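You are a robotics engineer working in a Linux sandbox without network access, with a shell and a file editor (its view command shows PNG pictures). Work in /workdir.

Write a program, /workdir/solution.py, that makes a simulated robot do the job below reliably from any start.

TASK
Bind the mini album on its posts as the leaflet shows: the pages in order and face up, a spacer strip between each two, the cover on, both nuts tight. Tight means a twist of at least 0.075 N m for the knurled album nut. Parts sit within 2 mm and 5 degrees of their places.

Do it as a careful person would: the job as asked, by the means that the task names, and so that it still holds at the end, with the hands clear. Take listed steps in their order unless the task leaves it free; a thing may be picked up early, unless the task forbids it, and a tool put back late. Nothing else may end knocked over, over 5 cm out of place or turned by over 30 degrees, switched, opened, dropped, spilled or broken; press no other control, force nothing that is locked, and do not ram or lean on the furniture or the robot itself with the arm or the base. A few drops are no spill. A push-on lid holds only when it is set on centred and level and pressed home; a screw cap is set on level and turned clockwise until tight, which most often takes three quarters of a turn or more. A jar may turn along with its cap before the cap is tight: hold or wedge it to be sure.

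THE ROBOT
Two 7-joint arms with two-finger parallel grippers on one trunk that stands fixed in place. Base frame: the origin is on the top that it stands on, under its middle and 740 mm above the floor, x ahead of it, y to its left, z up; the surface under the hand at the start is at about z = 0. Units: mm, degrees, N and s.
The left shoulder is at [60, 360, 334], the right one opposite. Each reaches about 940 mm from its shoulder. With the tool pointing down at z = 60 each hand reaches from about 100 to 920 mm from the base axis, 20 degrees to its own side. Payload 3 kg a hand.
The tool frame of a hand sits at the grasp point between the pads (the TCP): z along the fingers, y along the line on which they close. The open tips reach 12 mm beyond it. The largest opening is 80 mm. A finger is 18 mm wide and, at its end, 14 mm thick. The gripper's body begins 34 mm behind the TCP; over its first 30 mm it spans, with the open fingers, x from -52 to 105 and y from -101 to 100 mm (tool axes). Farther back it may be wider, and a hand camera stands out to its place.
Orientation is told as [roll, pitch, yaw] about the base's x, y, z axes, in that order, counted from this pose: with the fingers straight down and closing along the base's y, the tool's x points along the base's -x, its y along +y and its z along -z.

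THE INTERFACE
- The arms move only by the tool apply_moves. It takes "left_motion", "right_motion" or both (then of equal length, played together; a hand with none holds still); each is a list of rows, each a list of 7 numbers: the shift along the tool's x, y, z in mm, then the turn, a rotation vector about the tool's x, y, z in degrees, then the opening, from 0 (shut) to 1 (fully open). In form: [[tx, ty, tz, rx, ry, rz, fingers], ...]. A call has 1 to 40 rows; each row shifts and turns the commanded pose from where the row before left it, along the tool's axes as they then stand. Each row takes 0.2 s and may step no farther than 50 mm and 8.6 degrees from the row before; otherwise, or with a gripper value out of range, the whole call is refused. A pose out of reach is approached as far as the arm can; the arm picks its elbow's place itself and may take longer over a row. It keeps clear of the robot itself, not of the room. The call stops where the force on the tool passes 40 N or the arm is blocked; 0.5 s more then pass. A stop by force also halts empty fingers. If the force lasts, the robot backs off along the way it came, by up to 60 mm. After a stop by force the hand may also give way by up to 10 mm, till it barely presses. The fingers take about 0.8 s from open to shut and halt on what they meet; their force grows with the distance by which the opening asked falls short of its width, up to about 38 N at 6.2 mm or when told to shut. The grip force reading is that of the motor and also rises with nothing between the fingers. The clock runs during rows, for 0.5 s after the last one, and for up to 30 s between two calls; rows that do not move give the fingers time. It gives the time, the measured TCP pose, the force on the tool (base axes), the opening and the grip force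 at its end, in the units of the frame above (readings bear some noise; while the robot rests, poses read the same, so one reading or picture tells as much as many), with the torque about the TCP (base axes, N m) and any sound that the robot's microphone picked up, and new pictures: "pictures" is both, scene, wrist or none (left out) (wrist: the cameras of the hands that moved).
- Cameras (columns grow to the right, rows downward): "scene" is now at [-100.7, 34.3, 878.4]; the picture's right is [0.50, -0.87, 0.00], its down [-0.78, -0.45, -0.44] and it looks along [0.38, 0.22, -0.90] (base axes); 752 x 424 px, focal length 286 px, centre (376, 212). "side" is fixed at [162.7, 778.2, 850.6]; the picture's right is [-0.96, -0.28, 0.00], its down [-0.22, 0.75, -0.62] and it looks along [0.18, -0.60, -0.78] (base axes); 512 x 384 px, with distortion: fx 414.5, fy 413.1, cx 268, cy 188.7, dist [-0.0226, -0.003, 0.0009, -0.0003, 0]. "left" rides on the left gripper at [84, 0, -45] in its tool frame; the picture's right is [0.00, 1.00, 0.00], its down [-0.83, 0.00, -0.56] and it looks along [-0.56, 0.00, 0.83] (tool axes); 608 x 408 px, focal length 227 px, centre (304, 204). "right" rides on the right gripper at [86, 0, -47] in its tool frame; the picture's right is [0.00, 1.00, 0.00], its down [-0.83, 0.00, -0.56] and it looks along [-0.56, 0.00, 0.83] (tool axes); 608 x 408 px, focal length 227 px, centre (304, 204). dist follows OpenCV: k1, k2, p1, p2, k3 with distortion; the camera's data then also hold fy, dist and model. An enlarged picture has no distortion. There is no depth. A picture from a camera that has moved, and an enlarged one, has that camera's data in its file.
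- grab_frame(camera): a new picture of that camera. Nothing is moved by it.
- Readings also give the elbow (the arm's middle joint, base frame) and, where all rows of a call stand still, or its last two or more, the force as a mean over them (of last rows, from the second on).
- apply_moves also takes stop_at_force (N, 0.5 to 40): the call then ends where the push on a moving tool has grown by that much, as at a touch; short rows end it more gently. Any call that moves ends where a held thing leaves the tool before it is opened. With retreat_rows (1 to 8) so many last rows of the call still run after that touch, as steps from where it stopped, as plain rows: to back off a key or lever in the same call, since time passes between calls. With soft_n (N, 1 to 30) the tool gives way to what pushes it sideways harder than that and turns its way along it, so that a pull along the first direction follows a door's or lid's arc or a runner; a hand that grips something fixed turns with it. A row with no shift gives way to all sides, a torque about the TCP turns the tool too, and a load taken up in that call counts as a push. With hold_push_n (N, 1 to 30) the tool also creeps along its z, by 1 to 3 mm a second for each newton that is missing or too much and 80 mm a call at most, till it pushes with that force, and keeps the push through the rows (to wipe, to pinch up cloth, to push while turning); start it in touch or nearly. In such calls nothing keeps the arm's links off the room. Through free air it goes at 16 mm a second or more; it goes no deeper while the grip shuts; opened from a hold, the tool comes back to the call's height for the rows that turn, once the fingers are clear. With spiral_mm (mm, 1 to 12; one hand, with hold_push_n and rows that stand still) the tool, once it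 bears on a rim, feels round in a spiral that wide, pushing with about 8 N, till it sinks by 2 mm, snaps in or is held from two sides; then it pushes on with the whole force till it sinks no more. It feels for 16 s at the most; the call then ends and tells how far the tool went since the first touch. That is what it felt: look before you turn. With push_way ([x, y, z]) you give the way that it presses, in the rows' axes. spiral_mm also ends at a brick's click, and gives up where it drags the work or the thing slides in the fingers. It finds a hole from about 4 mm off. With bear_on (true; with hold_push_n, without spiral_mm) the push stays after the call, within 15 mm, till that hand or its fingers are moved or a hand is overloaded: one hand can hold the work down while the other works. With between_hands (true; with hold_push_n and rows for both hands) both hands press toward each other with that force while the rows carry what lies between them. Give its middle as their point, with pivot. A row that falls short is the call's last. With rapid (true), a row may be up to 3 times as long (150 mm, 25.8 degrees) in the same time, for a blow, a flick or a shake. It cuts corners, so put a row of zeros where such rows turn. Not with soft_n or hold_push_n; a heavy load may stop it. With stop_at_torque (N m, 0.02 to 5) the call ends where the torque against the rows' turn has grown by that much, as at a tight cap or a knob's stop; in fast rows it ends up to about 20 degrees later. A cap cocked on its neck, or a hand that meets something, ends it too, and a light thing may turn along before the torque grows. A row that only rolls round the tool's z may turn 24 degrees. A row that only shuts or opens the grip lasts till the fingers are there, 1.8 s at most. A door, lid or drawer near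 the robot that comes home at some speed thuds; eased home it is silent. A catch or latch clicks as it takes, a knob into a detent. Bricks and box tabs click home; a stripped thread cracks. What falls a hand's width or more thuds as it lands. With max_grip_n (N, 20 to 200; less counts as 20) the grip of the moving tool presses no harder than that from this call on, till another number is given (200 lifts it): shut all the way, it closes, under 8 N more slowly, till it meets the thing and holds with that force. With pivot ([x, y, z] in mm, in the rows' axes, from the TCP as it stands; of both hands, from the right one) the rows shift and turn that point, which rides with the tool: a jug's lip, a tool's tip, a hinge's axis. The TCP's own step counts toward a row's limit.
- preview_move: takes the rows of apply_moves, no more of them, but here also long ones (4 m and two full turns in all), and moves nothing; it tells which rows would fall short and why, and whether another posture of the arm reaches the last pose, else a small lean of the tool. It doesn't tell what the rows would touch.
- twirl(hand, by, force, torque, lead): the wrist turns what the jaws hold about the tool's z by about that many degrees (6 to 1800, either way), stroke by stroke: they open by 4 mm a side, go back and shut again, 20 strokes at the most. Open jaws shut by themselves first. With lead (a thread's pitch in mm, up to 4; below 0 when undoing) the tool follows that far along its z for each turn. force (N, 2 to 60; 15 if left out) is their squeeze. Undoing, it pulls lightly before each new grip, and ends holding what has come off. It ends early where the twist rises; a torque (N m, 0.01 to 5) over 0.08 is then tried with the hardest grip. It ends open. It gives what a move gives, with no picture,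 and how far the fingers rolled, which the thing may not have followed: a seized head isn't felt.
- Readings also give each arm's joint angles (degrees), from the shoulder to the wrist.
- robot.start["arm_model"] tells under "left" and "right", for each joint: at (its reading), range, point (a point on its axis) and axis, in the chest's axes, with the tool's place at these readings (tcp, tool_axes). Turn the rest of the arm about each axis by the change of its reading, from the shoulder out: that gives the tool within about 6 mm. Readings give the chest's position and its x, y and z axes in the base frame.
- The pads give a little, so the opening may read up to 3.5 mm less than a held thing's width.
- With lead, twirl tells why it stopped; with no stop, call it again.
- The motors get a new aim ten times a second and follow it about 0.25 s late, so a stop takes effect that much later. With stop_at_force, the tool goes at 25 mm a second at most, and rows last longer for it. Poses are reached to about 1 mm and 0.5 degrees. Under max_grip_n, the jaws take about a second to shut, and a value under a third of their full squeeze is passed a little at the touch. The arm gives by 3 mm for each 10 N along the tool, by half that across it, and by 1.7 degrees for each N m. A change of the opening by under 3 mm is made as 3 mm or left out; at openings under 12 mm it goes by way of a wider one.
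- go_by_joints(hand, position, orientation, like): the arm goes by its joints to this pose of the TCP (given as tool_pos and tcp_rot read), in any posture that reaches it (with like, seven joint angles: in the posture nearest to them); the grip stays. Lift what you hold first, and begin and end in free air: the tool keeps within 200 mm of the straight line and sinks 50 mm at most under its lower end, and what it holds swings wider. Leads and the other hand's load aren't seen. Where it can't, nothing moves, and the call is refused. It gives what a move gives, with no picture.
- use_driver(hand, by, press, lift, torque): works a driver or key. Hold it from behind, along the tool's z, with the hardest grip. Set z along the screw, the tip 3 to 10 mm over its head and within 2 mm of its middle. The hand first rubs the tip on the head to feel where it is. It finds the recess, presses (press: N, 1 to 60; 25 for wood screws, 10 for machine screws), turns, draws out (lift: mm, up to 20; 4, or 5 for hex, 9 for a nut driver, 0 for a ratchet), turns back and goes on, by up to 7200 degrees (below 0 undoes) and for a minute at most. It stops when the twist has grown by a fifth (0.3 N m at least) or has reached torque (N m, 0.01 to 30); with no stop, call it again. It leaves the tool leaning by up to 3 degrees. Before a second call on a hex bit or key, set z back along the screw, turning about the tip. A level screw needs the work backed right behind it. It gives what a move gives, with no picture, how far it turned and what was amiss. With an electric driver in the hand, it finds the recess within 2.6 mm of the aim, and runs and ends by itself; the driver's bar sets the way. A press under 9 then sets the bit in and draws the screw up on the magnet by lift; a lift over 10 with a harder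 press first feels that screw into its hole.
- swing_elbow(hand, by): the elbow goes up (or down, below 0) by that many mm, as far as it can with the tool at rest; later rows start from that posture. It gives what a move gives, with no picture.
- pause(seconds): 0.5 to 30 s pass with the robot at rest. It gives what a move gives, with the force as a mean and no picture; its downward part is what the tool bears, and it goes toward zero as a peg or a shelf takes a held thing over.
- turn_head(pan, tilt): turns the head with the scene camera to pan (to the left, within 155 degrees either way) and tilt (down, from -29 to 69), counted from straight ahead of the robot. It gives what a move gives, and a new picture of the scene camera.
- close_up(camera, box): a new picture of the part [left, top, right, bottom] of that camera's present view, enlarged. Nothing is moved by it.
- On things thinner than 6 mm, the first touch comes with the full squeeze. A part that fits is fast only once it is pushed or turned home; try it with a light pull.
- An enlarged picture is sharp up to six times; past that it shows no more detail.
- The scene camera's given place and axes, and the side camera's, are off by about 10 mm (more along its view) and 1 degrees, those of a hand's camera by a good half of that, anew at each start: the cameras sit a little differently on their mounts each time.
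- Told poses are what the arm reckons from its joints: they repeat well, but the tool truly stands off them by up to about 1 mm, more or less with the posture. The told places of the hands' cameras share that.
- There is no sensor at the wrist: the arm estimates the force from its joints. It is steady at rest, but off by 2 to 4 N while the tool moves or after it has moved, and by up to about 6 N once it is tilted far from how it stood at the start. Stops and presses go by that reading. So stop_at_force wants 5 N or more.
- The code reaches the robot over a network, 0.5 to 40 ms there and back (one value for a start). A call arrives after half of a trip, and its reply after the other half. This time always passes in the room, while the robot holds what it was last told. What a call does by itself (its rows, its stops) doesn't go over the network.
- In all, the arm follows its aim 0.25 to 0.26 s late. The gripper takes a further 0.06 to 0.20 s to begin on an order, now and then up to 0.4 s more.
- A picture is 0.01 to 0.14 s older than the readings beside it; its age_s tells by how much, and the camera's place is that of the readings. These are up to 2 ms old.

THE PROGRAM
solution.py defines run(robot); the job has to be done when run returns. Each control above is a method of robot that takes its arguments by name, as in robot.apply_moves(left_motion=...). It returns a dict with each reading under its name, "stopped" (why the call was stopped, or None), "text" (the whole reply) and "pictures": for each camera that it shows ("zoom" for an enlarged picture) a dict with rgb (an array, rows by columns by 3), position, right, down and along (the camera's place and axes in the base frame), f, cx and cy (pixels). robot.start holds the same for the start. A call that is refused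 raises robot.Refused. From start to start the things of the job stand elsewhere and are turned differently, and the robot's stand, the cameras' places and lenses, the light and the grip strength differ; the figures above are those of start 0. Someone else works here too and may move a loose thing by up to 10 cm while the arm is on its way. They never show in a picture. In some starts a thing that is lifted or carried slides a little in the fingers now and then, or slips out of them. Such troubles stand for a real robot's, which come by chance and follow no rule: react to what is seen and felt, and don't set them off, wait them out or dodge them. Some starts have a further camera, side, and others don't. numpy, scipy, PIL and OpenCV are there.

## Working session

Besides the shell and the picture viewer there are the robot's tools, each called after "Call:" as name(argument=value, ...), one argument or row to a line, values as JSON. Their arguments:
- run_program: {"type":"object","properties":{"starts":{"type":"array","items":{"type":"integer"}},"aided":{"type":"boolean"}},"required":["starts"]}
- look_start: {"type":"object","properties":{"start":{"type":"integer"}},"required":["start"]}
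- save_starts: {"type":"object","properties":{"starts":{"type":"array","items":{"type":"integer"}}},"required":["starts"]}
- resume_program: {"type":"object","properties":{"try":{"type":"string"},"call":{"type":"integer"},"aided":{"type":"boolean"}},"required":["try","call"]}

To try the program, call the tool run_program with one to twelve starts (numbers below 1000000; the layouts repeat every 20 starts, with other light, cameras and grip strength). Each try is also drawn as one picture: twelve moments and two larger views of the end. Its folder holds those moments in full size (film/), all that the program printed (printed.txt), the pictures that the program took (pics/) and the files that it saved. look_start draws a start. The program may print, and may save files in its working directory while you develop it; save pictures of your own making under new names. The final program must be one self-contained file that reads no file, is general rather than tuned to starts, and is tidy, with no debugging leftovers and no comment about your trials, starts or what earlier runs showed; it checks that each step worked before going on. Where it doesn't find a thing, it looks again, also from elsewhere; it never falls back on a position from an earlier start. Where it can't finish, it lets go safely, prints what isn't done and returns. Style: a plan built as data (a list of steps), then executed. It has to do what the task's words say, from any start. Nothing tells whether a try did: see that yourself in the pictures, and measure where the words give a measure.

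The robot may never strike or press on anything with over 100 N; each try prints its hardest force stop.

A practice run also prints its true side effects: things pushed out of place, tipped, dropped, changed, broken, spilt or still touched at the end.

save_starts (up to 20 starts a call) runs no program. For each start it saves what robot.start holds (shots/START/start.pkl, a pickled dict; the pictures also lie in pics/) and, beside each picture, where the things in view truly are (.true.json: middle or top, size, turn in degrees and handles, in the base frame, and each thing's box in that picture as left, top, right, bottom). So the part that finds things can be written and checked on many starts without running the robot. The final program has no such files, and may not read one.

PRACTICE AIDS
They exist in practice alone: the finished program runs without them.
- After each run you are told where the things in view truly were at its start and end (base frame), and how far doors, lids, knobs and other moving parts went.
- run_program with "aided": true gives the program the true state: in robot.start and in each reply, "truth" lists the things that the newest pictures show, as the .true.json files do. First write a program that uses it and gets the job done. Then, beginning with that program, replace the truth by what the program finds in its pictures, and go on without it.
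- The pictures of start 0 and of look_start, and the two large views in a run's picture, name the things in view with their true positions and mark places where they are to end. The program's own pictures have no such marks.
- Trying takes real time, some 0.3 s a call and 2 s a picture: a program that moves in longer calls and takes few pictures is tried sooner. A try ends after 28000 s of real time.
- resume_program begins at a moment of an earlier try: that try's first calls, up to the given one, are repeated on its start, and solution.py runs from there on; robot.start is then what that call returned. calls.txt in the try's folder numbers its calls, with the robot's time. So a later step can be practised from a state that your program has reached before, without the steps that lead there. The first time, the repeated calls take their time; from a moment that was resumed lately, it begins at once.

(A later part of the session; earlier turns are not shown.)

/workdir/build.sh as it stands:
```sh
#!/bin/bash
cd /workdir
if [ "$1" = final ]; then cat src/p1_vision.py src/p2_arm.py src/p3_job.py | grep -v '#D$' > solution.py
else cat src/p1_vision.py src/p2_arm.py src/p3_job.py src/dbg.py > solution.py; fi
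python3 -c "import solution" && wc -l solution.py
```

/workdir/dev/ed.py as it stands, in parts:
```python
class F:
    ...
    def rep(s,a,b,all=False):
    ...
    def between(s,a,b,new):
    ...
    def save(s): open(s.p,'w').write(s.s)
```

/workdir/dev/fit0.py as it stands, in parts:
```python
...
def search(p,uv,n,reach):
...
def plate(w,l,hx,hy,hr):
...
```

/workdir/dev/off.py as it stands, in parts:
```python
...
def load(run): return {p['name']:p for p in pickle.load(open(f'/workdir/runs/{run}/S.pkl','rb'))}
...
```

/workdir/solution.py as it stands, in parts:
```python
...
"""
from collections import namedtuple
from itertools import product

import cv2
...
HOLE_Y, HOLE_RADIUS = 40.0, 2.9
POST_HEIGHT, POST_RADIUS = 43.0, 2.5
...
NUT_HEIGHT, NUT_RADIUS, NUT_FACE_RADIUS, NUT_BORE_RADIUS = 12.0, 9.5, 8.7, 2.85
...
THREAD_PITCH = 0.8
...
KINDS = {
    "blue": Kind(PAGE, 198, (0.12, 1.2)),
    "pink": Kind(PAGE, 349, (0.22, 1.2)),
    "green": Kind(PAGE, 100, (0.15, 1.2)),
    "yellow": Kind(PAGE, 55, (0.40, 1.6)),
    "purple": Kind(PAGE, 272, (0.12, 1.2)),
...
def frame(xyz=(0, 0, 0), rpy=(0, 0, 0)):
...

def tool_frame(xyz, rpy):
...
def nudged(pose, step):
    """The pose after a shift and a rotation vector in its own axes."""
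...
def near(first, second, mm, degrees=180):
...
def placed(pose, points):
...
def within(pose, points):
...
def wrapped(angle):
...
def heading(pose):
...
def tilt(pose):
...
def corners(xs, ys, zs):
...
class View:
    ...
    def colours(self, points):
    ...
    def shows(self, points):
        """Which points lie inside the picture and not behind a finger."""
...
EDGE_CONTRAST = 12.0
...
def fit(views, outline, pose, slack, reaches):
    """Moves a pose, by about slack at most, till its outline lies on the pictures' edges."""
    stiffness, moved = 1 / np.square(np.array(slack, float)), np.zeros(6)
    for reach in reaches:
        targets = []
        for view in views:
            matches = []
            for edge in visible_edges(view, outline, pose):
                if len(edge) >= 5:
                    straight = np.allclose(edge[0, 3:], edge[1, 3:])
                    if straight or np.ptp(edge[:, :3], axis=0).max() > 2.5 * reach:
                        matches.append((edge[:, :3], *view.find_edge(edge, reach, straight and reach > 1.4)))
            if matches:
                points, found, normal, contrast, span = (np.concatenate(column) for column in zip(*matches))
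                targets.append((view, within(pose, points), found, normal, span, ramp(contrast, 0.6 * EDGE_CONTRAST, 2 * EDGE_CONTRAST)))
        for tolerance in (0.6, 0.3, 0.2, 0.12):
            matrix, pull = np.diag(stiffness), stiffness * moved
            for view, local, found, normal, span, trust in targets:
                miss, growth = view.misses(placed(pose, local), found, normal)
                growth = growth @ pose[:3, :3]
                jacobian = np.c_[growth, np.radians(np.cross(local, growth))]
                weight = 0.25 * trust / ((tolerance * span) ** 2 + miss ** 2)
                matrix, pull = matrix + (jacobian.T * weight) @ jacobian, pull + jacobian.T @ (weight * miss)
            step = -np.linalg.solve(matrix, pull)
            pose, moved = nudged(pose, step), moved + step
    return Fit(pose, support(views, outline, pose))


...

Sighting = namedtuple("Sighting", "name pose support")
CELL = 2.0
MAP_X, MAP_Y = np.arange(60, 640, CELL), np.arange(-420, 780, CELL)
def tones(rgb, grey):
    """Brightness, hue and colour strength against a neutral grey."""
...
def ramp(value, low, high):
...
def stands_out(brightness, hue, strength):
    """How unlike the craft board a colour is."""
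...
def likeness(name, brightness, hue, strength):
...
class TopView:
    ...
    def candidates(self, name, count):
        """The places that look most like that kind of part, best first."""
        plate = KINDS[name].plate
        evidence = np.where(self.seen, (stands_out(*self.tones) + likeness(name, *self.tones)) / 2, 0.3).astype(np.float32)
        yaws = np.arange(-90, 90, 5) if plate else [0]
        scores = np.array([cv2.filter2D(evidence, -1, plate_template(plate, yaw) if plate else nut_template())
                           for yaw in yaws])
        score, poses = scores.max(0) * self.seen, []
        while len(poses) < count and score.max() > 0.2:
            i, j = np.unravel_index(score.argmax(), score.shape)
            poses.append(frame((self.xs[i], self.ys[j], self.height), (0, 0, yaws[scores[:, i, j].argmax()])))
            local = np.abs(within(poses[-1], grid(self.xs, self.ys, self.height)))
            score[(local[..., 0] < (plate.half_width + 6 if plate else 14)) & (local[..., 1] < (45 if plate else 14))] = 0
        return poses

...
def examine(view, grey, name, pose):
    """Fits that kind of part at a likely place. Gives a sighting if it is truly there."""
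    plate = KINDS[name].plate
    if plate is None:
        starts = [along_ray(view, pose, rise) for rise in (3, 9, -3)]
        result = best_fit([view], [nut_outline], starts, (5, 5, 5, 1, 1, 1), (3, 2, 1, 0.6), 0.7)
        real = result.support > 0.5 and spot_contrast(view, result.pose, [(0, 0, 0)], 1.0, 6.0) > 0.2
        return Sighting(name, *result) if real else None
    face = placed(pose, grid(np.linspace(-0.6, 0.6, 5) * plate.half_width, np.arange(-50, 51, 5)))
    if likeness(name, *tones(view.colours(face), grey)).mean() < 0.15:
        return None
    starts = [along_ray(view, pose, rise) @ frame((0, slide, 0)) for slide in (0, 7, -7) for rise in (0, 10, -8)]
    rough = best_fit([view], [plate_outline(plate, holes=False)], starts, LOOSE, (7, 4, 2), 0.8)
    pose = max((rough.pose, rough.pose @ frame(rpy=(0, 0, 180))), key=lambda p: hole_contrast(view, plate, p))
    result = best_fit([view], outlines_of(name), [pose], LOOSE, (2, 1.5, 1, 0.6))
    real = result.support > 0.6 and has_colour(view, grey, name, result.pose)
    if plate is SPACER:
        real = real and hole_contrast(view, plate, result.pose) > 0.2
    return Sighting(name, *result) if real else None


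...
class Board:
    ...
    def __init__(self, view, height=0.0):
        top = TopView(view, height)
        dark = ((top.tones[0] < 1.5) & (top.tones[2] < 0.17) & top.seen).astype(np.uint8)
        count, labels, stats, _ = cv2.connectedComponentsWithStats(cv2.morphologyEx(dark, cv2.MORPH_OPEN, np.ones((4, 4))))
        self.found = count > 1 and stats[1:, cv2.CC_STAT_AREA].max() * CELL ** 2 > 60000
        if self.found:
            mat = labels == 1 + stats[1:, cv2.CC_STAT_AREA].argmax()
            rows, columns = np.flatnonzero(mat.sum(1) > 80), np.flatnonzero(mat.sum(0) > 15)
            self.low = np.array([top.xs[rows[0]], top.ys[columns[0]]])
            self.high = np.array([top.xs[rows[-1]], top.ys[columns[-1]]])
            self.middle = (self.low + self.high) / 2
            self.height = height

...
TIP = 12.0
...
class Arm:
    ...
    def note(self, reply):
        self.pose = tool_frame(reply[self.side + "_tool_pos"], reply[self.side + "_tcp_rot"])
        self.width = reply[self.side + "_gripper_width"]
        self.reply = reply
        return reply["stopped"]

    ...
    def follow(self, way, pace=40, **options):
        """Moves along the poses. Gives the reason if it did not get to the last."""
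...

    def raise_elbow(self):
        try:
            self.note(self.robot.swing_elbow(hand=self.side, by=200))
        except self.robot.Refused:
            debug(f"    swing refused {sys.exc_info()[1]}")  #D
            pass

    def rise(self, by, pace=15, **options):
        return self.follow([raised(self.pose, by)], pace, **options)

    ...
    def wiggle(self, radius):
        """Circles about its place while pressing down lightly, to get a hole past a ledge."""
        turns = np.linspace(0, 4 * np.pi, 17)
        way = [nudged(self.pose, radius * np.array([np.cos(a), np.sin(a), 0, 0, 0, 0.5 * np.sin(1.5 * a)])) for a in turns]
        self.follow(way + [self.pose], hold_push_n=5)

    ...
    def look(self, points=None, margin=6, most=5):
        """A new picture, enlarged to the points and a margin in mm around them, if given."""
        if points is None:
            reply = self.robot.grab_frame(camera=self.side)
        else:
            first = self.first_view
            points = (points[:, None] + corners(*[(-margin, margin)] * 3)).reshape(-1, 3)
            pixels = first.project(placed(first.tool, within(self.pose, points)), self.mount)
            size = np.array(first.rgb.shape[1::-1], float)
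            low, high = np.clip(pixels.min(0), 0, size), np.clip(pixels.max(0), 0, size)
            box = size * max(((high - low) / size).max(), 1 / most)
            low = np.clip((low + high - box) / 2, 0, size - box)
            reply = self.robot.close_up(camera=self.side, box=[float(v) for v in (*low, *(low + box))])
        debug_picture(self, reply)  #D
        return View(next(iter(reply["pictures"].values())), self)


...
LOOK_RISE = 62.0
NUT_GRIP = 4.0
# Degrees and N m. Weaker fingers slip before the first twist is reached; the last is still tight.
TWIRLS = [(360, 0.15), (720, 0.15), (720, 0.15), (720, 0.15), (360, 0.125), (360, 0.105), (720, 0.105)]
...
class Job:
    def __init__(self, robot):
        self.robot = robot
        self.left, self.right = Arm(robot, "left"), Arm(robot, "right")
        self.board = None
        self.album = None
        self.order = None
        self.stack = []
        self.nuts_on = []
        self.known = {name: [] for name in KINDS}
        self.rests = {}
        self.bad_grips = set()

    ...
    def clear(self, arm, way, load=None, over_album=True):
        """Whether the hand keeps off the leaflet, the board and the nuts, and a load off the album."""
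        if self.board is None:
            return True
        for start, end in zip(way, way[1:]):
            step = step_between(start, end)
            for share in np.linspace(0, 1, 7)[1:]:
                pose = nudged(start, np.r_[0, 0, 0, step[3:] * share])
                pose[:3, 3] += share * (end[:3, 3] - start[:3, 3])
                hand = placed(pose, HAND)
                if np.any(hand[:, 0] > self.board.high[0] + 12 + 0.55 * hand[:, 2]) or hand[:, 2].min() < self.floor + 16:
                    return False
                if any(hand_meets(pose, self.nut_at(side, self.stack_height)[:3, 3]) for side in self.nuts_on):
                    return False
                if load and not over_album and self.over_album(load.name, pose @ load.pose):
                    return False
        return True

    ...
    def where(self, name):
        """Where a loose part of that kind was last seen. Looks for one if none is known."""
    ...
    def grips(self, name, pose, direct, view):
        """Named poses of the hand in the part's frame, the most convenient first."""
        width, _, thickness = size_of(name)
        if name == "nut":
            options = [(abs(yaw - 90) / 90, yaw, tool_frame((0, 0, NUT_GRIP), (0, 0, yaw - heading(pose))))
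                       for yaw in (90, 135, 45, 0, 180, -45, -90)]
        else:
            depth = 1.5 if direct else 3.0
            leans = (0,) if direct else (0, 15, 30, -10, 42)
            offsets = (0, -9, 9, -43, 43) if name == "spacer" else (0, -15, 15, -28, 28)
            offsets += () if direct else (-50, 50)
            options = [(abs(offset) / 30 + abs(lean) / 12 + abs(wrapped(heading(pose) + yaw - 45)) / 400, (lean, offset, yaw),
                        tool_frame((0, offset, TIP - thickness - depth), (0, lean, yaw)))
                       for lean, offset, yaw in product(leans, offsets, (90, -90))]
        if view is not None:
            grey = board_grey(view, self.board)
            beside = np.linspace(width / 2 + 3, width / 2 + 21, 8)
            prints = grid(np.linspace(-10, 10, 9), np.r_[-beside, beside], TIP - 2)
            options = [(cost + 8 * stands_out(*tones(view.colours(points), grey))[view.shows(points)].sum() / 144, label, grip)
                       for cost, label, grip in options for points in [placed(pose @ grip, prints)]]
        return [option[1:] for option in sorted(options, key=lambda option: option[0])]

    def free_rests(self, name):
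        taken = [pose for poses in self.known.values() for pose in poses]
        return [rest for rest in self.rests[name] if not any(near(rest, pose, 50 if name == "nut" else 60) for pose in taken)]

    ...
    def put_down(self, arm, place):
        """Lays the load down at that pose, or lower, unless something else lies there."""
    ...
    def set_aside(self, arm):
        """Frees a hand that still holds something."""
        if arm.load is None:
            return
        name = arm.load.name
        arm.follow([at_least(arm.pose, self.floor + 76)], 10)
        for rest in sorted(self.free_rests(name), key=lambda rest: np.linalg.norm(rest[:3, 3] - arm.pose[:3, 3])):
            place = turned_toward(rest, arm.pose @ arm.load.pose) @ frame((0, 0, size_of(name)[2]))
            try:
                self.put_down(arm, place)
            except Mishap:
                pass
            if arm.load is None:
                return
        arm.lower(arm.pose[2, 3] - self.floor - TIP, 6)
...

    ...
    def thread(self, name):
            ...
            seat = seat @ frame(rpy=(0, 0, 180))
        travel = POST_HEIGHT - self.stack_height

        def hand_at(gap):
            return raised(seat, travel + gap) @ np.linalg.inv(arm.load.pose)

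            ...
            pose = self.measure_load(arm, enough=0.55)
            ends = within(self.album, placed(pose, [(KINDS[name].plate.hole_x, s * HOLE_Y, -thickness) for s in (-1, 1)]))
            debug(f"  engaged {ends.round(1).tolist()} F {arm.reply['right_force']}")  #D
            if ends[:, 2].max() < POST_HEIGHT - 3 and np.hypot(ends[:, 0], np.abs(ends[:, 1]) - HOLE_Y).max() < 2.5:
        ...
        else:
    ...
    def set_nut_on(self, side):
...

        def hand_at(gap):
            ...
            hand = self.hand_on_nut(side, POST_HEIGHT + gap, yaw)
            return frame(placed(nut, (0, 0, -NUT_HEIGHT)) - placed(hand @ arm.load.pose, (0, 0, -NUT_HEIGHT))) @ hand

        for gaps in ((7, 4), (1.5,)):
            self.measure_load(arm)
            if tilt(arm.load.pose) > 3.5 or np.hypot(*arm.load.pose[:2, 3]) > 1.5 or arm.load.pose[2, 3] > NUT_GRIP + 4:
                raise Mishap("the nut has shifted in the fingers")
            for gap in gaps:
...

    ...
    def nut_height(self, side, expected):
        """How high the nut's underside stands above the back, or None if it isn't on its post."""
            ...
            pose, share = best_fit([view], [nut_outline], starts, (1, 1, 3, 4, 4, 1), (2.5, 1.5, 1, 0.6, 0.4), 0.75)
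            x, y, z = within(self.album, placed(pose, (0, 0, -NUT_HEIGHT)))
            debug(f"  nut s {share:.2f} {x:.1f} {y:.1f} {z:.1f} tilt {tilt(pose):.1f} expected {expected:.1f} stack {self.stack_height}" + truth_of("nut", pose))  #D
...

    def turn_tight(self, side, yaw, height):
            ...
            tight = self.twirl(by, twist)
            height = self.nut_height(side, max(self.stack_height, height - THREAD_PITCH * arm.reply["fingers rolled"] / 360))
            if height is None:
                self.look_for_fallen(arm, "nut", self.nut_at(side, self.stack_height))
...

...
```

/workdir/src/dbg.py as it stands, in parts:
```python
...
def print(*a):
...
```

```bash
cd /workdir; python3 - <<'E'
import pickle,glob,numpy as np
from scipy.spatial.transform import Rotation as R
np.set_printoptions(precision=2,suppress=True,linewidth=200)
d='runs/018_start33'
vs=[]
with open(d+'/views.pkl','rb') as f:
    while True:
        try: vs.append(pickle.load(f))
        except EOFError: break
for v in vs:
    if v['side']=='left' or v['n'] in (0,1,2,3,4,5,6,7,8,9,10,82,83,84,85):
        P=v['pose']; loc=(np.array(v['position'])-P[:3,3])@P[:3,:3]
        C=np.stack([v['right'],v['down'],v['along']],1)
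        print(v['n'],v['side'],P[:3,3],'h%.0f'%np.degrees(np.arctan2(-P[0,1],P[1,1])),loc,R.from_matrix(P[:3,:3].T@C).as_euler('xyz',degrees=True))
E
```

```text
0 right [380.7 120.5 300.8] h0 [ 86.02   0.57 -47.38] [-34.17   0.09  89.97]
1 right [376.8 186.  279.6] h-0 [ 85.78   0.22 -47.51] [-34.1    0.06  90.05]
2 right [331.9 -13.6  93.5] h90 [ 85.23   0.22 -47.21] [-34.28   0.04  90.01]
3 right [332.2  22.5  82.3] h90 [ 85.47  -0.05 -47.62] [-34.33   0.09  89.91]
4 right [277.8  -2.8  81.3] h90 [ 85.19  -0.02 -47.55] [-34.3    0.07  89.99]
5 right [382.5  -2.9  82.4] h90 [ 85.27  -0.02 -47.6 ] [-34.34   0.08  90.01]
6 right [333.2 -27.5 102. ] h90 [ 85.13   0.59 -47.02] [-34.32   0.05  90.02]
7 right [331.4 -42.2 172.1] h90 [ 85.15   0.37 -47.15] [-34.29   0.04  89.96]
8 right [333.  -12.2  91.1] h175 [ 85.58  -0.85 -47.35] [-34.28  -0.1   89.97]
9 right [337.  -12.2  91.5] h-0 [ 85.95   0.38 -47.35] [-34.1    0.07  89.93]
10 right [332.7 -12.8  91.4] h-90 [ 86.38  -0.23 -47.45] [-34.1   -0.07  89.98]
11 left [338.1 360.7  89.5] h90 [ 85.54  -1.32 -47.  ] [-34.33   0.09  89.95]
12 left [338.2 396.1  78.5] h90 [ 85.45  -1.51 -47.3 ] [-34.31   0.07  89.96]
13 left [387.7 370.5  80.1] h90 [ 85.74  -1.52 -46.9 ] [-34.34   0.07  89.99]
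14 left [337.7 345.6  99.8] h90 [ 85.86  -1.43 -47.07] [-34.29   0.08  90.  ]
15 left [338.2 330.7 169.7] h90 [ 85.75  -1.38 -46.95] [-34.26   0.11  89.98]
16 left [344.2 360.7  89.7] h0 [ 84.38   0.09 -47.25] [-34.11   0.08  89.98]
17 left [337.7 358.8  89.6] h-90 [ 86.     1.37 -47.3 ] [-34.07  -0.05  89.93]
28 left [331.1 515.3  87. ] h-0 [ 84.35   0.06 -47.09] [-34.19   0.04  89.94]
29 left [336.5 515.3  44.5] h0 [ 84.19   0.18 -47.18] [-34.08   0.06  90.01]
30 left [341.2 -19.   48.9] h91 [ 85.36  -1.47 -47.19] [-34.27   0.06  90.03]
31 left [341.2 -19.   48.9] h91 [ 85.36  -1.37 -47.19] [-34.29   0.04  90.04]
52 left [331.6 467.2  86.2] h0 [ 84.26   0.03 -47.05] [-34.08   0.08  90.03]
53 left [336.1 465.1  43.8] h-0 [ 84.4    0.19 -47.22] [-34.13   0.12  89.95]
54 left [337.6 464.3  86. ] h-0 [ 84.59   0.16 -47.37] [-34.09   0.09  90.02]
55 left [335.1 465.9  44.1] h0 [ 84.35  -0.28 -47.16] [-34.11   0.13  89.94]
56 left [340.9 -18.1  48.6] h91 [ 85.52  -1.09 -47.2 ] [-34.32   0.08  90.06]
57 left [340.9 -18.1  48.6] h91 [ 85.41  -0.99 -46.8 ] [-34.34   0.09  90.08]
82 right [255.7 -18.3  88.1] h90 [ 84.81   0.18 -47.24] [-34.3    0.03  89.98]
83 right [254.7 -18.5  44.7] h90 [ 85.43   0.48 -47.3 ] [-34.33   0.1   90.01]
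84 right [254.8 -18.8  86.7] h90 [ 85.35  -0.17 -47.55] [-34.31   0.09  89.97]
85 right [254.7 -18.7  45.1] h90 [ 85.27  -0.13 -47.4 ] [-34.3    0.11  89.95]
```

```bash
cd /workdir; grep -h "Trying again\|Stopped" runs/*/log.txt | sed 's/ *\[[0-9]*s\]//' | sort | uniq -c | sort -rn; grep -l "not where it was\|has moved" runs/*/log.txt; ls runs | wc -l; du -sh runs; df -h /workdir | tail -1; nproc
```

```text
     14   Trying again: the nut has shifted in the fingers
     13   Trying again: the fingers did not get hold of the spacer
     10   Trying again: the cover can't be made out in the fingers
      5   Trying again: the spacer lies out of reach
      5   Trying again: the spacer keeps moving
      4   Trying again: the blue slipped out of the fingers
      3   Trying again: the yellow has shifted too far in the fingers
      2 Stopped: it went wrong too often
      2   Trying again: the spacer slipped out of the fingers
      2   Trying again: the nut slipped out of the fingers
      2   Trying again: the blue can't be made out in the fingers
      1 Stopped: the spacer does not lie flat on the stack
      1 Stopped: the album back with its posts was not found
      1   Trying again: there is no way with this grip
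      1   Trying again: the yellow has moved
      1   Trying again: the yellow can't be made out in the fingers
      1   Trying again: the spacer has moved
      1   Trying again: the spacer can't be made out in the fingers
      1   Trying again: the pink slipped out of the fingers
      1   Trying again: the green slipped out of the fingers
      1   Trying again: the fingers did not get hold of the green
runs/018_start33/log.txt
60
2.3G	runs
/dev/vda        252G  3.7G   78G   5% /
2
```

```bash
cd /workdir; ls shots | head -30; python3 - <<'E'
import json,glob
f=sorted(glob.glob('/workdir/shots/*/pics/*side*.true.json')+glob.glob('/workdir/shots/*/pics/*left*.true.json'))[0]
print(f); d=json.load(open(f))
for t in (d if isinstance(d,list) else d.get('things',d)): print(json.dumps(t)[:330])
E
```

```text
0
1
10
11
12
13
14
15
16
17
18
19
2
3
4
5
6
7
8
9
/workdir/shots/0/pics/000_left.true.json
{"name": "blue album page", "centre": [340.0, -20.0, 18.0], "size": [125.0, 54.0, 7.0], "yaw": -90.0, "tilt": 0, "foot_top_z": [14.0, 21.0]}
{"name": "spacer strip", "centre": [335.0, 465.0, 16.0], "size": [125.0, 17.0, 4.0], "yaw": 0.0, "tilt": 0, "foot_top_z": [14.0, 18.0], "box": [576, 0, 604, 13]}
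{"name": "pink album page", "centre": [255.0, 360.0, 18.0], "size": [125.0, 54.0, 7.0], "yaw": -90.0, "tilt": 0, "foot_top_z": [14.0, 21.0]}
{"name": "spacer strip", "centre": [335.0, -125.0, 16.0], "size": [125.0, 17.0, 4.0], "yaw": 0.0, "tilt": 0, "foot_top_z": [14.0, 18.0], "box": [0, 3, 8, 16]}
{"name": "green album page", "centre": [425.0, 360.0, 18.0], "size": [125.0, 54.0, 7.0], "yaw": -90.0, "tilt": 0, "foot_top_z": [14.0, 21.0], "box": [403, 13, 543, 76]}
{"name": "spacer strip", "centre": [335.0, 515.0, 16.0], "size": [125.0, 17.0, 4.0], "yaw": 0.0, "tilt": 0, "foot_top_z": [14.0, 18.0]}
{"name": "yellow album page", "centre": [255.0, -20.0, 18.0], "size": [125.0, 54.0, 7.0], "yaw": -90.0, "tilt": 0, "foot_top_z": [14.0, 21.0]}
{"name": "spacer strip", "centre": [335.0, -175.0, 16.0], "size": [125.0, 17.0, 4.0], "yaw": 0.0, "tilt": 0, "foot_top_z": [14.0, 18.0]}
{"name": "purple album page", "centre": [340.0, 360.0, 16.0], "size": [125.0, 54.0, 3.0], "yaw": -90.0, "tilt": 0, "foot_top_z": [14.0, 17.0]}
{"name": "rose-print album cover", "centre": [425.0, -20.0, 16.0], "size": [125.0, 54.0, 4.0], "yaw": -90.0, "tilt": 0, "foot_top_z": [14.0, 18.0], "box": [38, 15, 179, 77]}
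{"name": "knurled album nut", "centre": [380.0, 210.0, 12.0], "size": [19.0, 19.0, 12.0], "yaw": -90.0, "tilt": 0, "foot_top_z": [6.0, 18.0], "box": [322, 0, 336, 5]}
{"name": "knurled album nut", "centre": [380.0, 130.0, 12.0], "size": [19.0, 19.0, 12.0], "yaw": -90.0, "tilt": 0, "foot_top_z": [6.0, 18.0], "box": [240, 0, 256, 5]}
{"name": "mini album leaflet", "centre": [613.0, 295.0, 133.0], "size": [420.0, 193.0, 265.0], "yaw": -89.0, "tilt": 0, "foot_top_z": [0.0, 265.0], "box": [178, 128, 608, 403]}
{"name": "grey craft board", "centre": [350.0, 170.0, 7.0], "size": [760.0, 290.0, 14.0], "yaw": -90.0, "tilt": 0, "foot_top_z": [0.0, 14.0], "box": [0, 0, 608, 115]}
{"name": "keepsake lid", "centre": [590.0, -450.0, 19.0], "size": [202.0, 202.0, 38.0], "yaw": -90.0, "tilt": 0, "foot_top_z": [0.0, 39.0]}
{"name": "album back with posts", "centre": [280.0, 170.0, 30.0], "size": [125.0, 54.0, 47.0], "yaw": -90.0, "tilt": 0, "foot_top_z": [6.0, 53.0]}
```

```bash
cd /workdir; python3 - <<'E'
import glob,re,pickle,numpy as np,os
for d in sorted(glob.glob('runs/*')):
    if not os.path.exists(d+'/log.txt'): continue
    L=open(d+'/log.txt').read().split('\n')
    seen={}; out=[]
    for i,l in enumerate(L):
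        m=re.match(r'  seen (\w+): (.*)',l)
        if m: seen.setdefault(m[1],[]).extend([np.array(list(map(float,x.split()))) for x in re.findall(r'\[([-\d. ]+)\]',m[2])])
        m=re.match(r'  look (\w+) \[([-\d. ]+)\].*TRUE (\[.*?\]) y([-\d.]+)',l)
        if m and m[1] in seen and seen[m[1]]:
            p=np.array(list(map(float,m[2].split())))
            allp=[q for v in seen.values() for q in v]
            dd=min(np.linalg.norm(p[:2]-q[:2]) for q in allp)
            if dd>14: out.append((i,m[1],m[3],m[4],round(dd)))
    if out: print(d,out[:4])
E
```

```text
runs/013_start12 [(77, 'blue', '[320.0, 42.0, 17.0]', '-90.0', 64)]
runs/013_start7 [(107, 'spacer', '[320.0, -9.0, 18.0]', '36.0', 18)]
runs/013_start9 [(343, 'spacer', '[315.0, 8.0, 15.0]', '49.0', 34)]
runs/017_start37 [(170, 'pink', '[265.0, 96.0, 17.0]', '-90.0', 66)]
runs/017_start6 [(264, 'green', '[302.0, 133.0, 17.0]', '-90.0', 54), (274, 'green', '[302.0, 133.0, 17.0]', '-90.0', 54)]
```

```bash
cd /workdir; python3 - <<'E'
import glob,re,pickle,numpy as np,os,json
def layout(n):
    T=[]
    for f in glob.glob(f'shots/{n%20}/pics/*.true.json'):
        for t in json.load(open(f)):
            if 'centre' in t and not any(t['name']==u['name'] and np.allclose(t['centre'],u['centre'],atol=3) for u in T): T.append(t)
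    return T
for d in sorted(glob.glob('runs/*')):
    if not os.path.exists(d+'/views.pkl'): continue
    n=int(d.split('start')[1].split('_')[0]); T=layout(n)
    vs=[]
    with open(d+'/views.pkl','rb') as f:
        while True:
            try: v=pickle.load(f); vs.append((v['n'],v['truth'],v['width']))
            except EOFError: break
    out={}
    for k,tr,w in vs:
        for t in tr or []:
            if 'centre' not in t: continue
            same=[u for u in T if u['name']==t['name']]
            if not same: continue
            c=np.array(t['centre']); dd=min(np.linalg.norm(c[:2]-np.array(u['centre'])[:2]) for u in same)
            back=[u for u in T if 'back' in u['name']]
            on=back and np.linalg.norm(c[:2]-np.array(back[0]['centre'])[:2])<50 and 'back' not in t['name']
            dall=min(np.linalg.norm(c[:2]-np.array(u['centre'])[:2]) for u in T)
            if dd>6 and dall>8 and not on and (c[2]<22 or not any(s in t['name'] for s in ('page','spacer','nut','cover'))):
                out.setdefault((t['name'],tuple(np.round(c/5)*5)),k)
    if out: print(d,[(a,[int(x) for x in b],k) for (a,b),k in list(out.items())[:4]])
E
```

```text
(no output)
```

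```bash
cd /workdir; python3 - <<'E'
import glob,re,pickle,numpy as np,os,json
def layout(n):
    T=[]
    for f in glob.glob(f'shots/{n%20}/pics/*.true.json'):
        d=json.load(open(f)); d=d if isinstance(d,list) else d['things']
        for t in d:
            if 'centre' in t and not any(t['name']==u['name'] and np.allclose(t['centre'],u['centre'],atol=3) for u in T): T.append(t)
    return T
for d in sorted(glob.glob('runs/*')):
    if not os.path.exists(d+'/views.pkl'): continue
    n=int(d.split('start')[1].split('_')[0]); T=layout(n)
    vs=[]
    with open(d+'/views.pkl','rb') as f:
        while True:
            try: v=pickle.load(f); vs.append((v['n'],v['truth'],v['width']))
            except EOFError: break
    out={}
    for k,tr,w in vs:
        for t in tr or []:
            if 'centre' not in t: continue
            same=[u for u in T if u['name']==t['name']]
            if not same: continue
            c=np.array(t['centre']); dd=min(np.linalg.norm(c[:2]-np.array(u['centre'])[:2]) for u in same)
            back=[u for u in T if 'back' in u['name']]
            on=back and np.linalg.norm(c[:2]-np.array(back[0]['centre'])[:2])<50 and 'back' not in t['name']
            dall=min(np.linalg.norm(c[:2]-np.array(u['centre'])[:2]) for u in T)
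            if dd>6 and dall>8 and not on and (c[2]<22 or not any(s in t['name'] for s in ('page','spacer','nut','cover'))):
                out.setdefault((t['name'],tuple(np.round(c/5)*5)),k)
    if out: print(d,len(T),[(a,[int(x) for x in b],k) for (a,b),k in list(out.items())[:4]])
E
```

```text
runs/011_start1 16 [('blue album page', [280, 170, 15], 42), ('spacer strip', [300, 170, 15], 54)]
runs/012_start1 16 [('blue album page', [280, 170, 15], 28), ('spacer strip', [300, 170, 15], 36)]
runs/013_start10 16 [('blue album page', [280, 170, 15], 26), ('spacer strip', [300, 170, 15], 34), ('spacer strip', [295, 170, 15], 58)]
runs/013_start11 16 [('blue album page', [280, 170, 15], 26), ('spacer strip', [300, 170, 15], 34)]
runs/013_start12 16 [('blue album page', [320, 40, 15], 22), ('blue album page', [280, 170, 15], 29), ('spacer strip', [300, 170, 15], 41)]
runs/013_start19 16 [('blue album page', [230, 70, 15], 27), ('spacer strip', [250, 70, 15], 35)]
runs/013_start4 15 [('blue album page', [280, 170, 15], 26), ('spacer strip', [300, 170, 15], 38), ('spacer strip', [295, 170, 15], 62)]
runs/013_start7 16 [('spacer strip', [320, -10, 20], 30)]
runs/013_start9 16 [('spacer strip', [315, 10, 15], 93)]
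runs/017_start19 16 [('blue album page', [230, 70, 15], 27), ('spacer strip', [250, 70, 15], 41)]
runs/017_start37 16 [('pink album page', [265, 95, 15], 43)]
runs/017_start39 16 [('blue album page', [230, 70, 15], 27), ('spacer strip', [250, 70, 15], 41)]
runs/017_start6 16 [('green album page', [300, 135, 15], 66), ('rose-print album cover', [360, 80, 15], 71)]
runs/018_start34 16 [('blue album page', [280, 170, 15], 31), ('spacer strip', [300, 170, 15], 39), ('spacer strip', [295, 170, 15], 65)]
runs/018_start59 16 [('blue album page', [230, 70, 15], 27), ('spacer strip', [250, 70, 15], 40), ('spacer strip', [245, 70, 15], 56)]
runs/018_start79 16 [('blue album page', [230, 70, 15], 27), ('spacer strip', [250, 70, 15], 40)]
```

```bash
cd /workdir; dev/lg 017_start6 "Step 11" 45; grep -n "look cover\|seen cover" runs/017_start6/log.txt; cat runs/017_start6/printed.txt
```

```text
Step 11: put on page 3   [457s]
    by joints right [329.7 -620.0 300.1] h-45.0 t0.2 [-43.9, -28.5, 0.1, 152.1, -0.1, 56.6, 1.2] None
  choice ('left', False, (0, 0, 90)) [-43.8, -28.7, -0.2, 152.2, 0.0, 56.4, 0.9]
  look green [376.1 460.1 17.4] h0.1 t0.0  TRUE [375.0, 460.0, 18.0] y-90.0 t0 z[14.0, 21.0]
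  choice ('left', False, (0, 0, 90)) [-42.3, -0.2, 24.1, 167.5, 0.1, 13.5, 71.5]
  close green [376.3 460.1 17.4] h0.2 t0.2 s 0.97  TRUE [375.0, 460.0, 18.0] y-90.0 t0 z[14.0, 21.0]
  grip overlap 6.2 width 53.0 hand [376.2 460.7 23.3] h90.2 t0.4
    stopped left [294.5 105.0 72.0] h90.1 t0.4 w 2.3: stopped in row 17 (left hand): the held thing left the tool; the commanded pose is now the measured one
  LOST green at [294.5 104.4 66.1] h0.1 t0.5 t 395.7
    by joints left [411.0 -110.3 280.0] h-45.0 t0.2 [55.9, 9.7, -2.9, 114.0, 0.8, 56.6, 7.7] None
    by joints left [330.1 620.5 300.0] h44.7 t0.1 [-43.9, -28.5, 0.0, 152.2, 0.0, 56.2, 0.8] None
  fell to [303.3 132.7 17.5] h0.0 t6.9  TRUE [302.0, 133.0, 17.0] y-90.0 t6 z[6.0, 27.0]
  Trying again: the green slipped out of the fingers   [491s]
    by joints left [330.3 620.3 300.2] h45.1 t0.2 [-44.4, -28.5, 0.4, 152.2, 0.4, 56.3, 0.8] None
    by joints right [409.8 110.5 279.9] h44.9 t0.3 [54.8, 9.5, -1.5, 114.3, 0.5, 56.4, 8.1] None
  choice ('right', True, (0, -15, 90)) [54.8, 9.5, -1.5, 114.3, 0.5, 56.4, 8.1]
  look green [301.7 133.8 17.0] h-0.1 t6.6  TRUE [302.0, 133.0, 17.0] y-90.0 t6 z[6.0, 27.0]
  choice ('right', True, (0, -15, 90)) [59.4, 23.7, 4.0, 125.3, -8.9, 37.3, -19.5]
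  close green [301.7 133.8 17.0] h-0.0 t6.5 s 1.00  TRUE [302.0, 133.0, 17.0] y-90.0 t6 z[6.0, 27.0]
    stopped right [302.3 119.9 31.0] h90.0 t6.4 w 68.0: force row 5
  grip overlap -0.4 width 68.0 hand [302.3 119.9 31.0] h90.0 t6.4
  Trying again: the fingers did not get hold of the green   [509s]
  choice ('right', True, (0, -28, 90)) [58.2, 23.3, 5.4, 125.3, -8.5, 37.5, -19.7]
  look green [301.7 133.8 17.2] h-0.1 t6.6  TRUE [302.0, 133.0, 17.0] y-90.0 t6 z[6.0, 27.0]
  choice ('right', True, (0, -28, 90)) [57.4, 22.3, 5.5, 127.5, -8.2, 36.6, -20.6]
  close green [301.6 133.9 17.0] h-0.0 t6.5 s 1.00  TRUE [302.0, 133.0, 17.0] y-90.0 t6 z[6.0, 27.0]
  grip overlap 2.9 width 53.0 hand [301.9 107.1 28.2] h90.0 t6.7
  held green s 0.86 change [-0.25  0.32  0.01  0.06  0.03 -0.21] at [229.0 271.5 67.2] h-0.0 t0.2  TRUE [230.0, 270.0, 67.0] y-90.0 t0 z[63.0, 71.0]
  held green s 0.88 change [-0.07 -0.29  0.25 -0.06  0.06  0.01] at [229.9 270.7 53.1] h-0.0 t0.2  TRUE [231.0, 270.0, 52.0] y-90.0 t0 z[49.0, 56.0]
  engaged [[0.8, -41.0, 38.1], [0.9, 39.0, 38.0]] F [-0.7, -1.8, -2.8]
    stopped right [229.7 242.6 56.1] h90.2 t0.3 w 53.0: force row 3
  lowered gap 19.3 F [-1.1, 0.8, -1.5]
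  wiggled [229.7 244.1 37.1] h90.2 t0.1 ', tilt: [24.5, 63.6]'
  lowered gap 0.2 F [1.8, -1.4, 7.4]
  posts [248.2 271.6 12.0] h0.2 t0.0 s 0.91  TRUE [230.0, 270.0, 30.0] y-90.0 t0 z[6.0, 53.0]
  top green s 0.94 off [ 1.11  0.26 -0.05] tilt 0.5  TRUE [231.0, 271.0, 29.0] y-90.0 t0 z[25.0, 33.0]
Step 12: put on spacer 3   [568s]
  choice ('right', True, (0, 0, 90)) [59.5, 39.6, 12.6, 98.8, -11.7, 43.1, -12.4]
  look spacer [284.7 -23.7 19.7] h-90.0 t0.5  TRUE [285.0, -25.0, 16.0] y0.0 t0 z[14.0, 18.0]
  choice ('right', True, (0, 0, 90)) [62.7, 7.7, -5.9, 153.4, -3.3, 21.6, 59.9]
  close spacer [284.8 -23.7 19.4] h-90.0 t0.5 s 0.99  TRUE [285.0, -25.0, 16.0] y0.0 t0 z[14.0, 18.0]
  grip overlap 6.1 width 16.0 hand [285.3 -24.0 26.1] h-0.0 t0.1
  held spacer s 0.95 change [ 0.09  0.86 -0.24  0.05 -0.07 -0.06] at [248.0 273.0 68.8] h0.0 t0.2  TRUE [248.0, 272.0, 66.0] y90.0 t0 z[63.0, 68.0]
  held spacer s 0.94 change [-0.61  0.49  0.14  0.04  0.2   0.22] at [248.3 272.2 54.8] h0.3 t0.6  TRUE [249.0, 271.0, 52.0] y90.0 t0 z[49.0, 54.0]
  engaged [[0.2, -39.5, 38.9], [0.1, 40.5, 38.7]] F [0.4, -0.2, -1.3]
12:  seen cover: [365.5 82.3 22.3] h-0.1 t1.4 | [220.6 275.4 11.0] h-0.8 t2.0
42:  seen cover: [374.7 81.1 20.5] h0.4 t1.9 | [232.3 269.9 21.2] h-1.9 t6.8
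461:  look cover [362.1 81.8 19.1] h1.0 t0.1  TRUE [362.0, 81.0, 16.0] y-89.0 t0 z[14.0, 18.0]
The leaflet's order: blue, pink, green, yellow, purple
  Trying again: the blue slipped out of the fingers
  Trying again: the green slipped out of the fingers
  Trying again: the fingers did not get hold of the green
The album is bound.
```

```bash
cd /workdir; grep -H -A6 "LOST" runs/*/log.txt | grep "LOST\|fell to" | cut -c1-200; echo; grep -h "  held " runs/01[5-8]*/log.txt | awk '{print}' | python3 -c "
import sys,re,numpy as np
for l in sys.stdin:
    m=re.search(r'change \[(.*?)\]',l); v=np.array(list(map(float,m[1].split())))
    if np.linalg.norm(v[:3])>2.5 or np.linalg.norm(v[3:])>2.5: print(l.strip()[:170])
" | head -40
```

```text
runs/013_start12/log.txt:  LOST blue at [310.2 71.3 66.4] h-0.0 t0.2 t 107.9
runs/013_start12/log.txt-  fell to [318.9 42.7 17.2] h0.2 t2.0  TRUE [320.0, 42.0, 17.0] y-90.0 t2 z[11.0, 23.0]
runs/013_start7/log.txt:  LOST spacer at [315.7 32.4 65.5] h-42.0 t0.2 t 132.6
runs/013_start7/log.txt-  fell to [320.5 -9.2 19.3] h-54.2 t1.5  TRUE [320.0, -9.0, 18.0] y36.0 t2 z[14.0, 22.0]
runs/013_start9/log.txt:  LOST spacer at [310.9 51.1 67.0] h-31.1 t0.2 t 426.1
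runs/013_start9/log.txt-  fell to [314.0 7.3 20.0] h-40.7 t8.3  TRUE [315.0, 8.0, 15.0] y49.0 t8 z[6.0, 24.0]
runs/017_start28/log.txt:  LOST blue at [329.2 112.7 65.1] h-0.1 t0.3 t 169.5
runs/017_start28/log.txt-  fell to [340.5 80.1 17.8] h-0.3 t0.6  TRUE [341.0, 81.0, 18.0] y-90.0 t0 z[14.0, 21.0]
runs/017_start28/log.txt:  LOST blue at [340.4 80.5 42.3] h-0.1 t0.2 t 187.1
runs/017_start28/log.txt-  fell to [341.4 80.3 17.2] h-0.2 t0.1  TRUE [341.0, 81.0, 18.0] y-90.0 t0 z[14.0, 21.0]
runs/017_start28/log.txt:  LOST nut at [366.8 315.6 43.5] h0.0 t0.2 t 715.6
runs/017_start28/log.txt-  fell to [367.1 315.7 13.3] h-0.0 t0.5  TRUE [367.0, 316.0, 12.0] y-114.0 t0 z[6.0, 18.0]
runs/017_start28/log.txt:  LOST nut at [367.1 315.8 43.5] h-0.0 t0.4 t 734.6
runs/017_start28/log.txt-  fell to [367.4 315.6 13.7] h-0.0 t0.5  TRUE [367.0, 316.0, 12.0] y-111.0 t0 z[6.0, 18.0]
runs/017_start37/log.txt:  LOST pink at [258.4 124.6 65.4] h0.2 t0.2 t 275.2
runs/017_start37/log.txt-  fell to [264.1 95.7 16.4] h0.5 t3.0  TRUE [265.0, 96.0, 17.0] y-90.0 t2 z[10.0, 23.0]
runs/017_start6/log.txt:  LOST blue at [289.8 81.2 43.5] h-0.0 t0.2 t 157.8
runs/017_start6/log.txt-  fell to [289.6 81.0 18.2] h0.1 t0.2  TRUE [290.0, 80.0, 18.0] y-90.0 t0 z[14.0, 21.0]
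runs/017_start6/log.txt:  LOST green at [294.5 104.4 66.1] h0.1 t0.5 t 395.7
runs/017_start6/log.txt-  fell to [303.3 132.7 17.5] h0.0 t6.9  TRUE [302.0, 133.0, 17.0] y-90.0 t6 z[6.0, 27.0]

held spacer s 0.98 change [-2.27  1.51 -0.74  0.18 -0.58  0.1 ] at [288.4 -117.1 43.4] h0.1 t0.5  TRUE [291.0, -117.0, 42.0] y90.0 t0 z[40.0, 45.0]
held nut s 0.84 change [-0.86 -1.9   1.96 -0.49  0.26 -0.18] at [247.4 228.7 76.9] h-0.3 t0.9  TRUE [249.0, 229.0, 70.0] y-90.0 t1 z[64.0, 77.0]
held spacer s 0.98 change [ 0.27 -0.56 -3.56  0.27 -0.04 -0.14] at [300.3 170.6 64.5] h-0.5 t0.3  TRUE [299.0, 171.0, 62.0] y90.0 t0 z[60.0, 64.0]
held blue s 0.92 change [-0.43 -0.22 -3.1   0.71  0.75 -0.02] at [278.6 169.8 62.0] h-0.0 t1.2  TRUE [279.0, 169.0, 63.0] y-90.0 t1 z[58.0, 68.0]
held spacer s 0.95 change [-0.73 -0.86 -2.27 -0.34 -0.08  0.26] at [342.0 -20.6 40.0] h0.4 t0.4  TRUE [343.0, -20.0, 38.0] y90.0 t0 z[35.0, 40.0]
held pink s 0.97 change [ 1.7  -0.59 -2.97  3.48 -0.34  0.31] at [290.8 30.1 40.6] h0.1 t3.3  TRUE [289.0, 30.0, 42.0] y-90.0 t3 z[34.0, 49.0]
held spacer s 0.86 change [-0.44  0.48 -2.73  0.15 -0.08 -0.04] at [248.0 221.7 64.5] h0.4 t0.1  TRUE [248.0, 221.0, 63.0] y90.0 t0 z[60.0, 65.0]
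held spacer s 0.80 change [ 1.45  2.5   0.15 -0.69  0.11  0.17] at [289.9 -116.2 41.0] h0.3 t0.5  TRUE [289.0, -120.0, 39.0] y90.0 t0 z[36.0, 41.0]
```

```bash
cd /workdir; cp -r src src_018; python3 - <<'E'
exec(open('/workdir/dev/ed.py').read())
f=F('p1_vision')
f.rep('from collections import namedtuple\n','from collections import namedtuple\nfrom contextlib import suppress\n')
f.rep('Sighting = namedtuple("Sighting", "name pose support")\n','')
f.rep('return Sighting(name, *result) if real else None\n    face','return result if real else None\n    face')
f.rep('return Sighting(name, *result) if real else None','return result if real else None')
f.rep('Gives a sighting if it is truly there.','Gives the fit if it is truly there.')
f.rep('''                targets.append((view, within(pose, points), found, normal, span, ramp(contrast, 0.6 * EDGE_CONTRAST, 2 * EDGE_CONTRAST)))''',
'''                trust = ramp(contrast, 0.6 * EDGE_CONTRAST, 2 * EDGE_CONTRAST)
                targets.append((view, within(pose, points), found, normal, span, trust))''')
f.rep('''        evidence = np.where(self.seen, (stands_out(*self.tones) + likeness(name, *self.tones)) / 2, 0.3).astype(np.float32)
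''','''        evidence = (stands_out(*self.tones) + likeness(name, *self.tones)) / 2
        evidence = np.where(self.seen, evidence, 0.3).astype(np.float32)
''')
f.rep('''            score[(local[..., 0] < (plate.half_width + 6 if plate else 14)) & (local[..., 1] < (45 if plate else 14))] = 0
''','''            score[np.all(local[..., :2] < ((plate.half_width + 6, 45) if plate else 14), -1)] = 0
''')
f.rep('''        count, labels, stats, _ = cv2.connectedComponentsWithStats(cv2.morphologyEx(dark, cv2.MORPH_OPEN, np.ones((4, 4))))
''','''        dark = cv2.morphologyEx(dark, cv2.MORPH_OPEN, np.ones((4, 4)))
        count, labels, stats, _ = cv2.connectedComponentsWithStats(dark)
''')
f.save()
f=F('p2_arm')
f.between('    def raise_elbow(self):','    def rise(self','''    def raise_elbow(self):
        with suppress(self.robot.Refused):
            self.note(self.robot.swing_elbow(hand=self.side, by=200))

''')
f.rep('''        if points is None:
            reply = self.robot.grab_frame''','''        if not self.at_rest:
            self.note(self.robot.pause(seconds=0.5))
            self.at_rest = True
        if points is None:
            reply = self.robot.grab_frame''')
f.rep('''        """A new picture, enlarged to the points and a margin in mm around them, if given."""
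''','''        """A new picture, enlarged to the points and a margin in mm around them, if given.

        Pictures lag behind the readings, so the arm comes to rest first.
        """
''')
f.rep('''        self.reply = reply
''','''        self.reply, self.at_rest = reply, False
''')
f.rep('''        way = [nudged(self.pose, radius * np.array([np.cos(a), np.sin(a), 0, 0, 0, 0.5 * np.sin(1.5 * a)])) for a in turns]
        self.follow(way + [self.pose], hold_push_n=5)''','''        steps = [radius * np.array([np.cos(a), np.sin(a), 0, 0, 0, 0.5 * np.sin(1.5 * a)]) for a in turns]
        self.follow([nudged(self.pose, step) for step in steps] + [self.pose], hold_push_n=5)''')
f.save()
f=F('p3_job')
f.rep('''        self.board = None
''','''        self.overview = None
        self.board = None
''')
f.rep('''            try:
                self.put_down(arm, place)
            except Mishap:
                pass
''','''            with suppress(Mishap):
                self.put_down(arm, place)
''')
f.save()
E
cat dev/ed.py; ./build.sh final; awk 'length>120{print FILENAME":"FNR": "length}' solution.py; python3 -m pyflakes solution.py 2>&1 | head
```

```text
class F:
    def __init__(s,p): s.p='/workdir/src/'+p+'.py'; s.s=open(s.p).read()
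    def rep(s,a,b,all=False):
        n=s.s.count(a); assert n==1 or (all and n>1),(n,a); s.s=s.s.replace(a,b)
    def between(s,a,b,new):
        assert s.s.count(a)==1,(s.s.count(a),a)
        i=s.s.index(a); j=s.s.index(b,i) if b else len(s.s); s.s=s.s[:i]+new+s.s[j:]
    def save(s): open(s.p,'w').write(s.s)
1549 solution.py
solution.py:813: 122
solution.py:1043: 126
solution.py:1050: 127
solution.py:1056: 126
solution.py:1354: 122
solution.py:1423: 121
solution.py:1478: 125
python3.13: No module named pyflakes
```

```bash
cd /workdir; python3 - <<'E'
exec(open('/workdir/dev/ed.py').read())
f=F('p3_job')
f.rep('''                if np.any(hand[:, 0] > self.board.high[0] + 12 + 0.55 * hand[:, 2]) or hand[:, 2].min() < self.floor + 16:
''','''                leaflet = self.board.high[0] + 12 + 0.55 * hand[:, 2]
                if np.any(hand[:, 0] > leaflet) or hand[:, 2].min() < self.floor + 16:
''')
f.rep('''            options = [(abs(offset) / 30 + abs(lean) / 12 + abs(wrapped(heading(pose) + yaw - 45)) / 400, (lean, offset, yaw),
                        tool_frame((0, offset, TIP - thickness - depth), (0, lean, yaw)))''','''            options = [(abs(offset) / 30 + abs(lean) / 12 + abs(wrapped(heading(pose) + yaw - 45)) / 400,
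                        (lean, offset, yaw), tool_frame((0, offset, TIP - thickness - depth), (0, lean, yaw)))''')
f.between('''            options = [(cost + 8 * stands_out''','''        return [option[1:]''','''
            def crowding(grip):
                points = placed(pose @ grip, prints)
                return stands_out(*tones(view.colours(points), grey))[view.shows(points)].sum() / prints[..., 0].size
            options = [(cost + 8 * crowding(grip), label, grip) for cost, label, grip in options]
''')
f.rep('''        return [rest for rest in self.rests[name] if not any(near(rest, pose, 50 if name == "nut" else 60) for pose in taken)]''',
'''        room = 50 if name == "nut" else 60
        return [rest for rest in self.rests[name] if not any(near(rest, pose, room) for pose in taken)]''')
f.rep('''            ends = within(self.album, placed(pose, [(KINDS[name].plate.hole_x, s * HOLE_Y, -thickness) for s in (-1, 1)]))
''','''            ends = within(self.album, placed(pose, corners([KINDS[name].plate.hole_x], (-HOLE_Y, HOLE_Y), [-thickness])))
''')
f.rep('''            return frame(placed(nut, (0, 0, -NUT_HEIGHT)) - placed(hand @ arm.load.pose, (0, 0, -NUT_HEIGHT))) @ hand
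''','''            return frame(placed(nut, NUT_FOOT) - placed(hand @ arm.load.pose, NUT_FOOT)) @ hand
''')
f.rep('placed(pose, (0, 0, -NUT_HEIGHT))','placed(pose, NUT_FOOT)')
f.rep('NUT_GRIP = 4.0\n','NUT_GRIP, NUT_FOOT = 4.0, (0, 0, -NUT_HEIGHT)\n')
f.rep('''            if tilt(arm.load.pose) > 3.5 or np.hypot(*arm.load.pose[:2, 3]) > 1.5 or arm.load.pose[2, 3] > NUT_GRIP + 4:
''','''            x, y, z = arm.load.pose[:3, 3]
            if tilt(arm.load.pose) > 3.5 or np.hypot(x, y) > 1.5 or z > NUT_GRIP + 4:
''')
f.rep('''            height = self.nut_height(side, max(self.stack_height, height - THREAD_PITCH * arm.reply["fingers rolled"] / 360))
''','''            height -= THREAD_PITCH * arm.reply["fingers rolled"] / 360
            height = self.nut_height(side, max(self.stack_height, height))
''')
f.rep('''            ends = within(self.album, placed(pose, corners([KINDS[name].plate.hole_x], (-HOLE_Y, HOLE_Y), [-thickness])))
''','''            ends = within(self.album, placed(pose, holes))
''')
f.rep('''        travel = POST_HEIGHT - self.stack_height
''','''        travel = POST_HEIGHT - self.stack_height
        holes = corners([KINDS[name].plate.hole_x], (-HOLE_Y, HOLE_Y), [-thickness])
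''')
f.save()
E
./build.sh final; awk 'length>120{print FILENAME":"FNR": "length}' solution.py; grep -n "debug\|sys\.\|QUICK\|open(" solution.py; python3 - <<'E'
import ast,re
s=open('/workdir/solution.py').read(); t=ast.parse(s)
names=set()
for n in ast.walk(t):
    if isinstance(n,(ast.FunctionDef,ast.ClassDef)): names.add(n.name)
    if isinstance(n,ast.Name) and isinstance(n.ctx,ast.Store): names.add(n.id)
    if isinstance(n,ast.Attribute) and isinstance(n.ctx,ast.Store): names.add(n.attr)
print([n for n in names if len(re.findall(r'\b'+n+r'\b',s))<2])
import symtable,builtins
def walk(st):
    for sym in st.get_symbols():
        if sym.is_global() and sym.is_referenced() and sym.get_name() not in G and not hasattr(builtins,sym.get_name()): print('undefined',sym.get_name(),st.get_name())
    for c in st.get_children(): walk(c)
st=symtable.symtable(s,'s','exec'); G={x.get_name() for x in st.get_symbols() if x.is_assigned() or x.is_imported() or x.is_namespace()}
walk(st)
E
sed -n '/def grips/,/def free_rests/p' solution.py
```

```text
1557 solution.py
solution.py:1429: 121
[]
    def grips(self, name, pose, direct, view):
        """Named poses of the hand in the part's frame, the most convenient first."""
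        width, _, thickness = size_of(name)
        if name == "nut":
            options = [(abs(yaw - 90) / 90, yaw, tool_frame((0, 0, NUT_GRIP), (0, 0, yaw - heading(pose))))
                       for yaw in (90, 135, 45, 0, 180, -45, -90)]
        else:
            depth = 1.5 if direct else 3.0
            leans = (0,) if direct else (0, 15, 30, -10, 42)
            offsets = (0, -9, 9, -43, 43) if name == "spacer" else (0, -15, 15, -28, 28)
            offsets += () if direct else (-50, 50)
            options = [(abs(offset) / 30 + abs(lean) / 12 + abs(wrapped(heading(pose) + yaw - 45)) / 400,
                        (lean, offset, yaw), tool_frame((0, offset, TIP - thickness - depth), (0, lean, yaw)))
                       for lean, offset, yaw in product(leans, offsets, (90, -90))]
        if view is not None:
            grey = board_grey(view, self.board)
            beside = np.linspace(width / 2 + 3, width / 2 + 21, 8)
            prints = grid(np.linspace(-10, 10, 9), np.r_[-beside, beside], TIP - 2)

            def crowding(grip):
                points = placed(pose @ grip, prints)
                return stands_out(*tones(view.colours(points), grey))[view.shows(points)].sum() / prints[..., 0].size
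            options = [(cost + 8 * crowding(grip), label, grip) for cost, label, grip in options]
        return [option[1:] for option in sorted(options, key=lambda option: option[0])]

    def free_rests(self, name):
```

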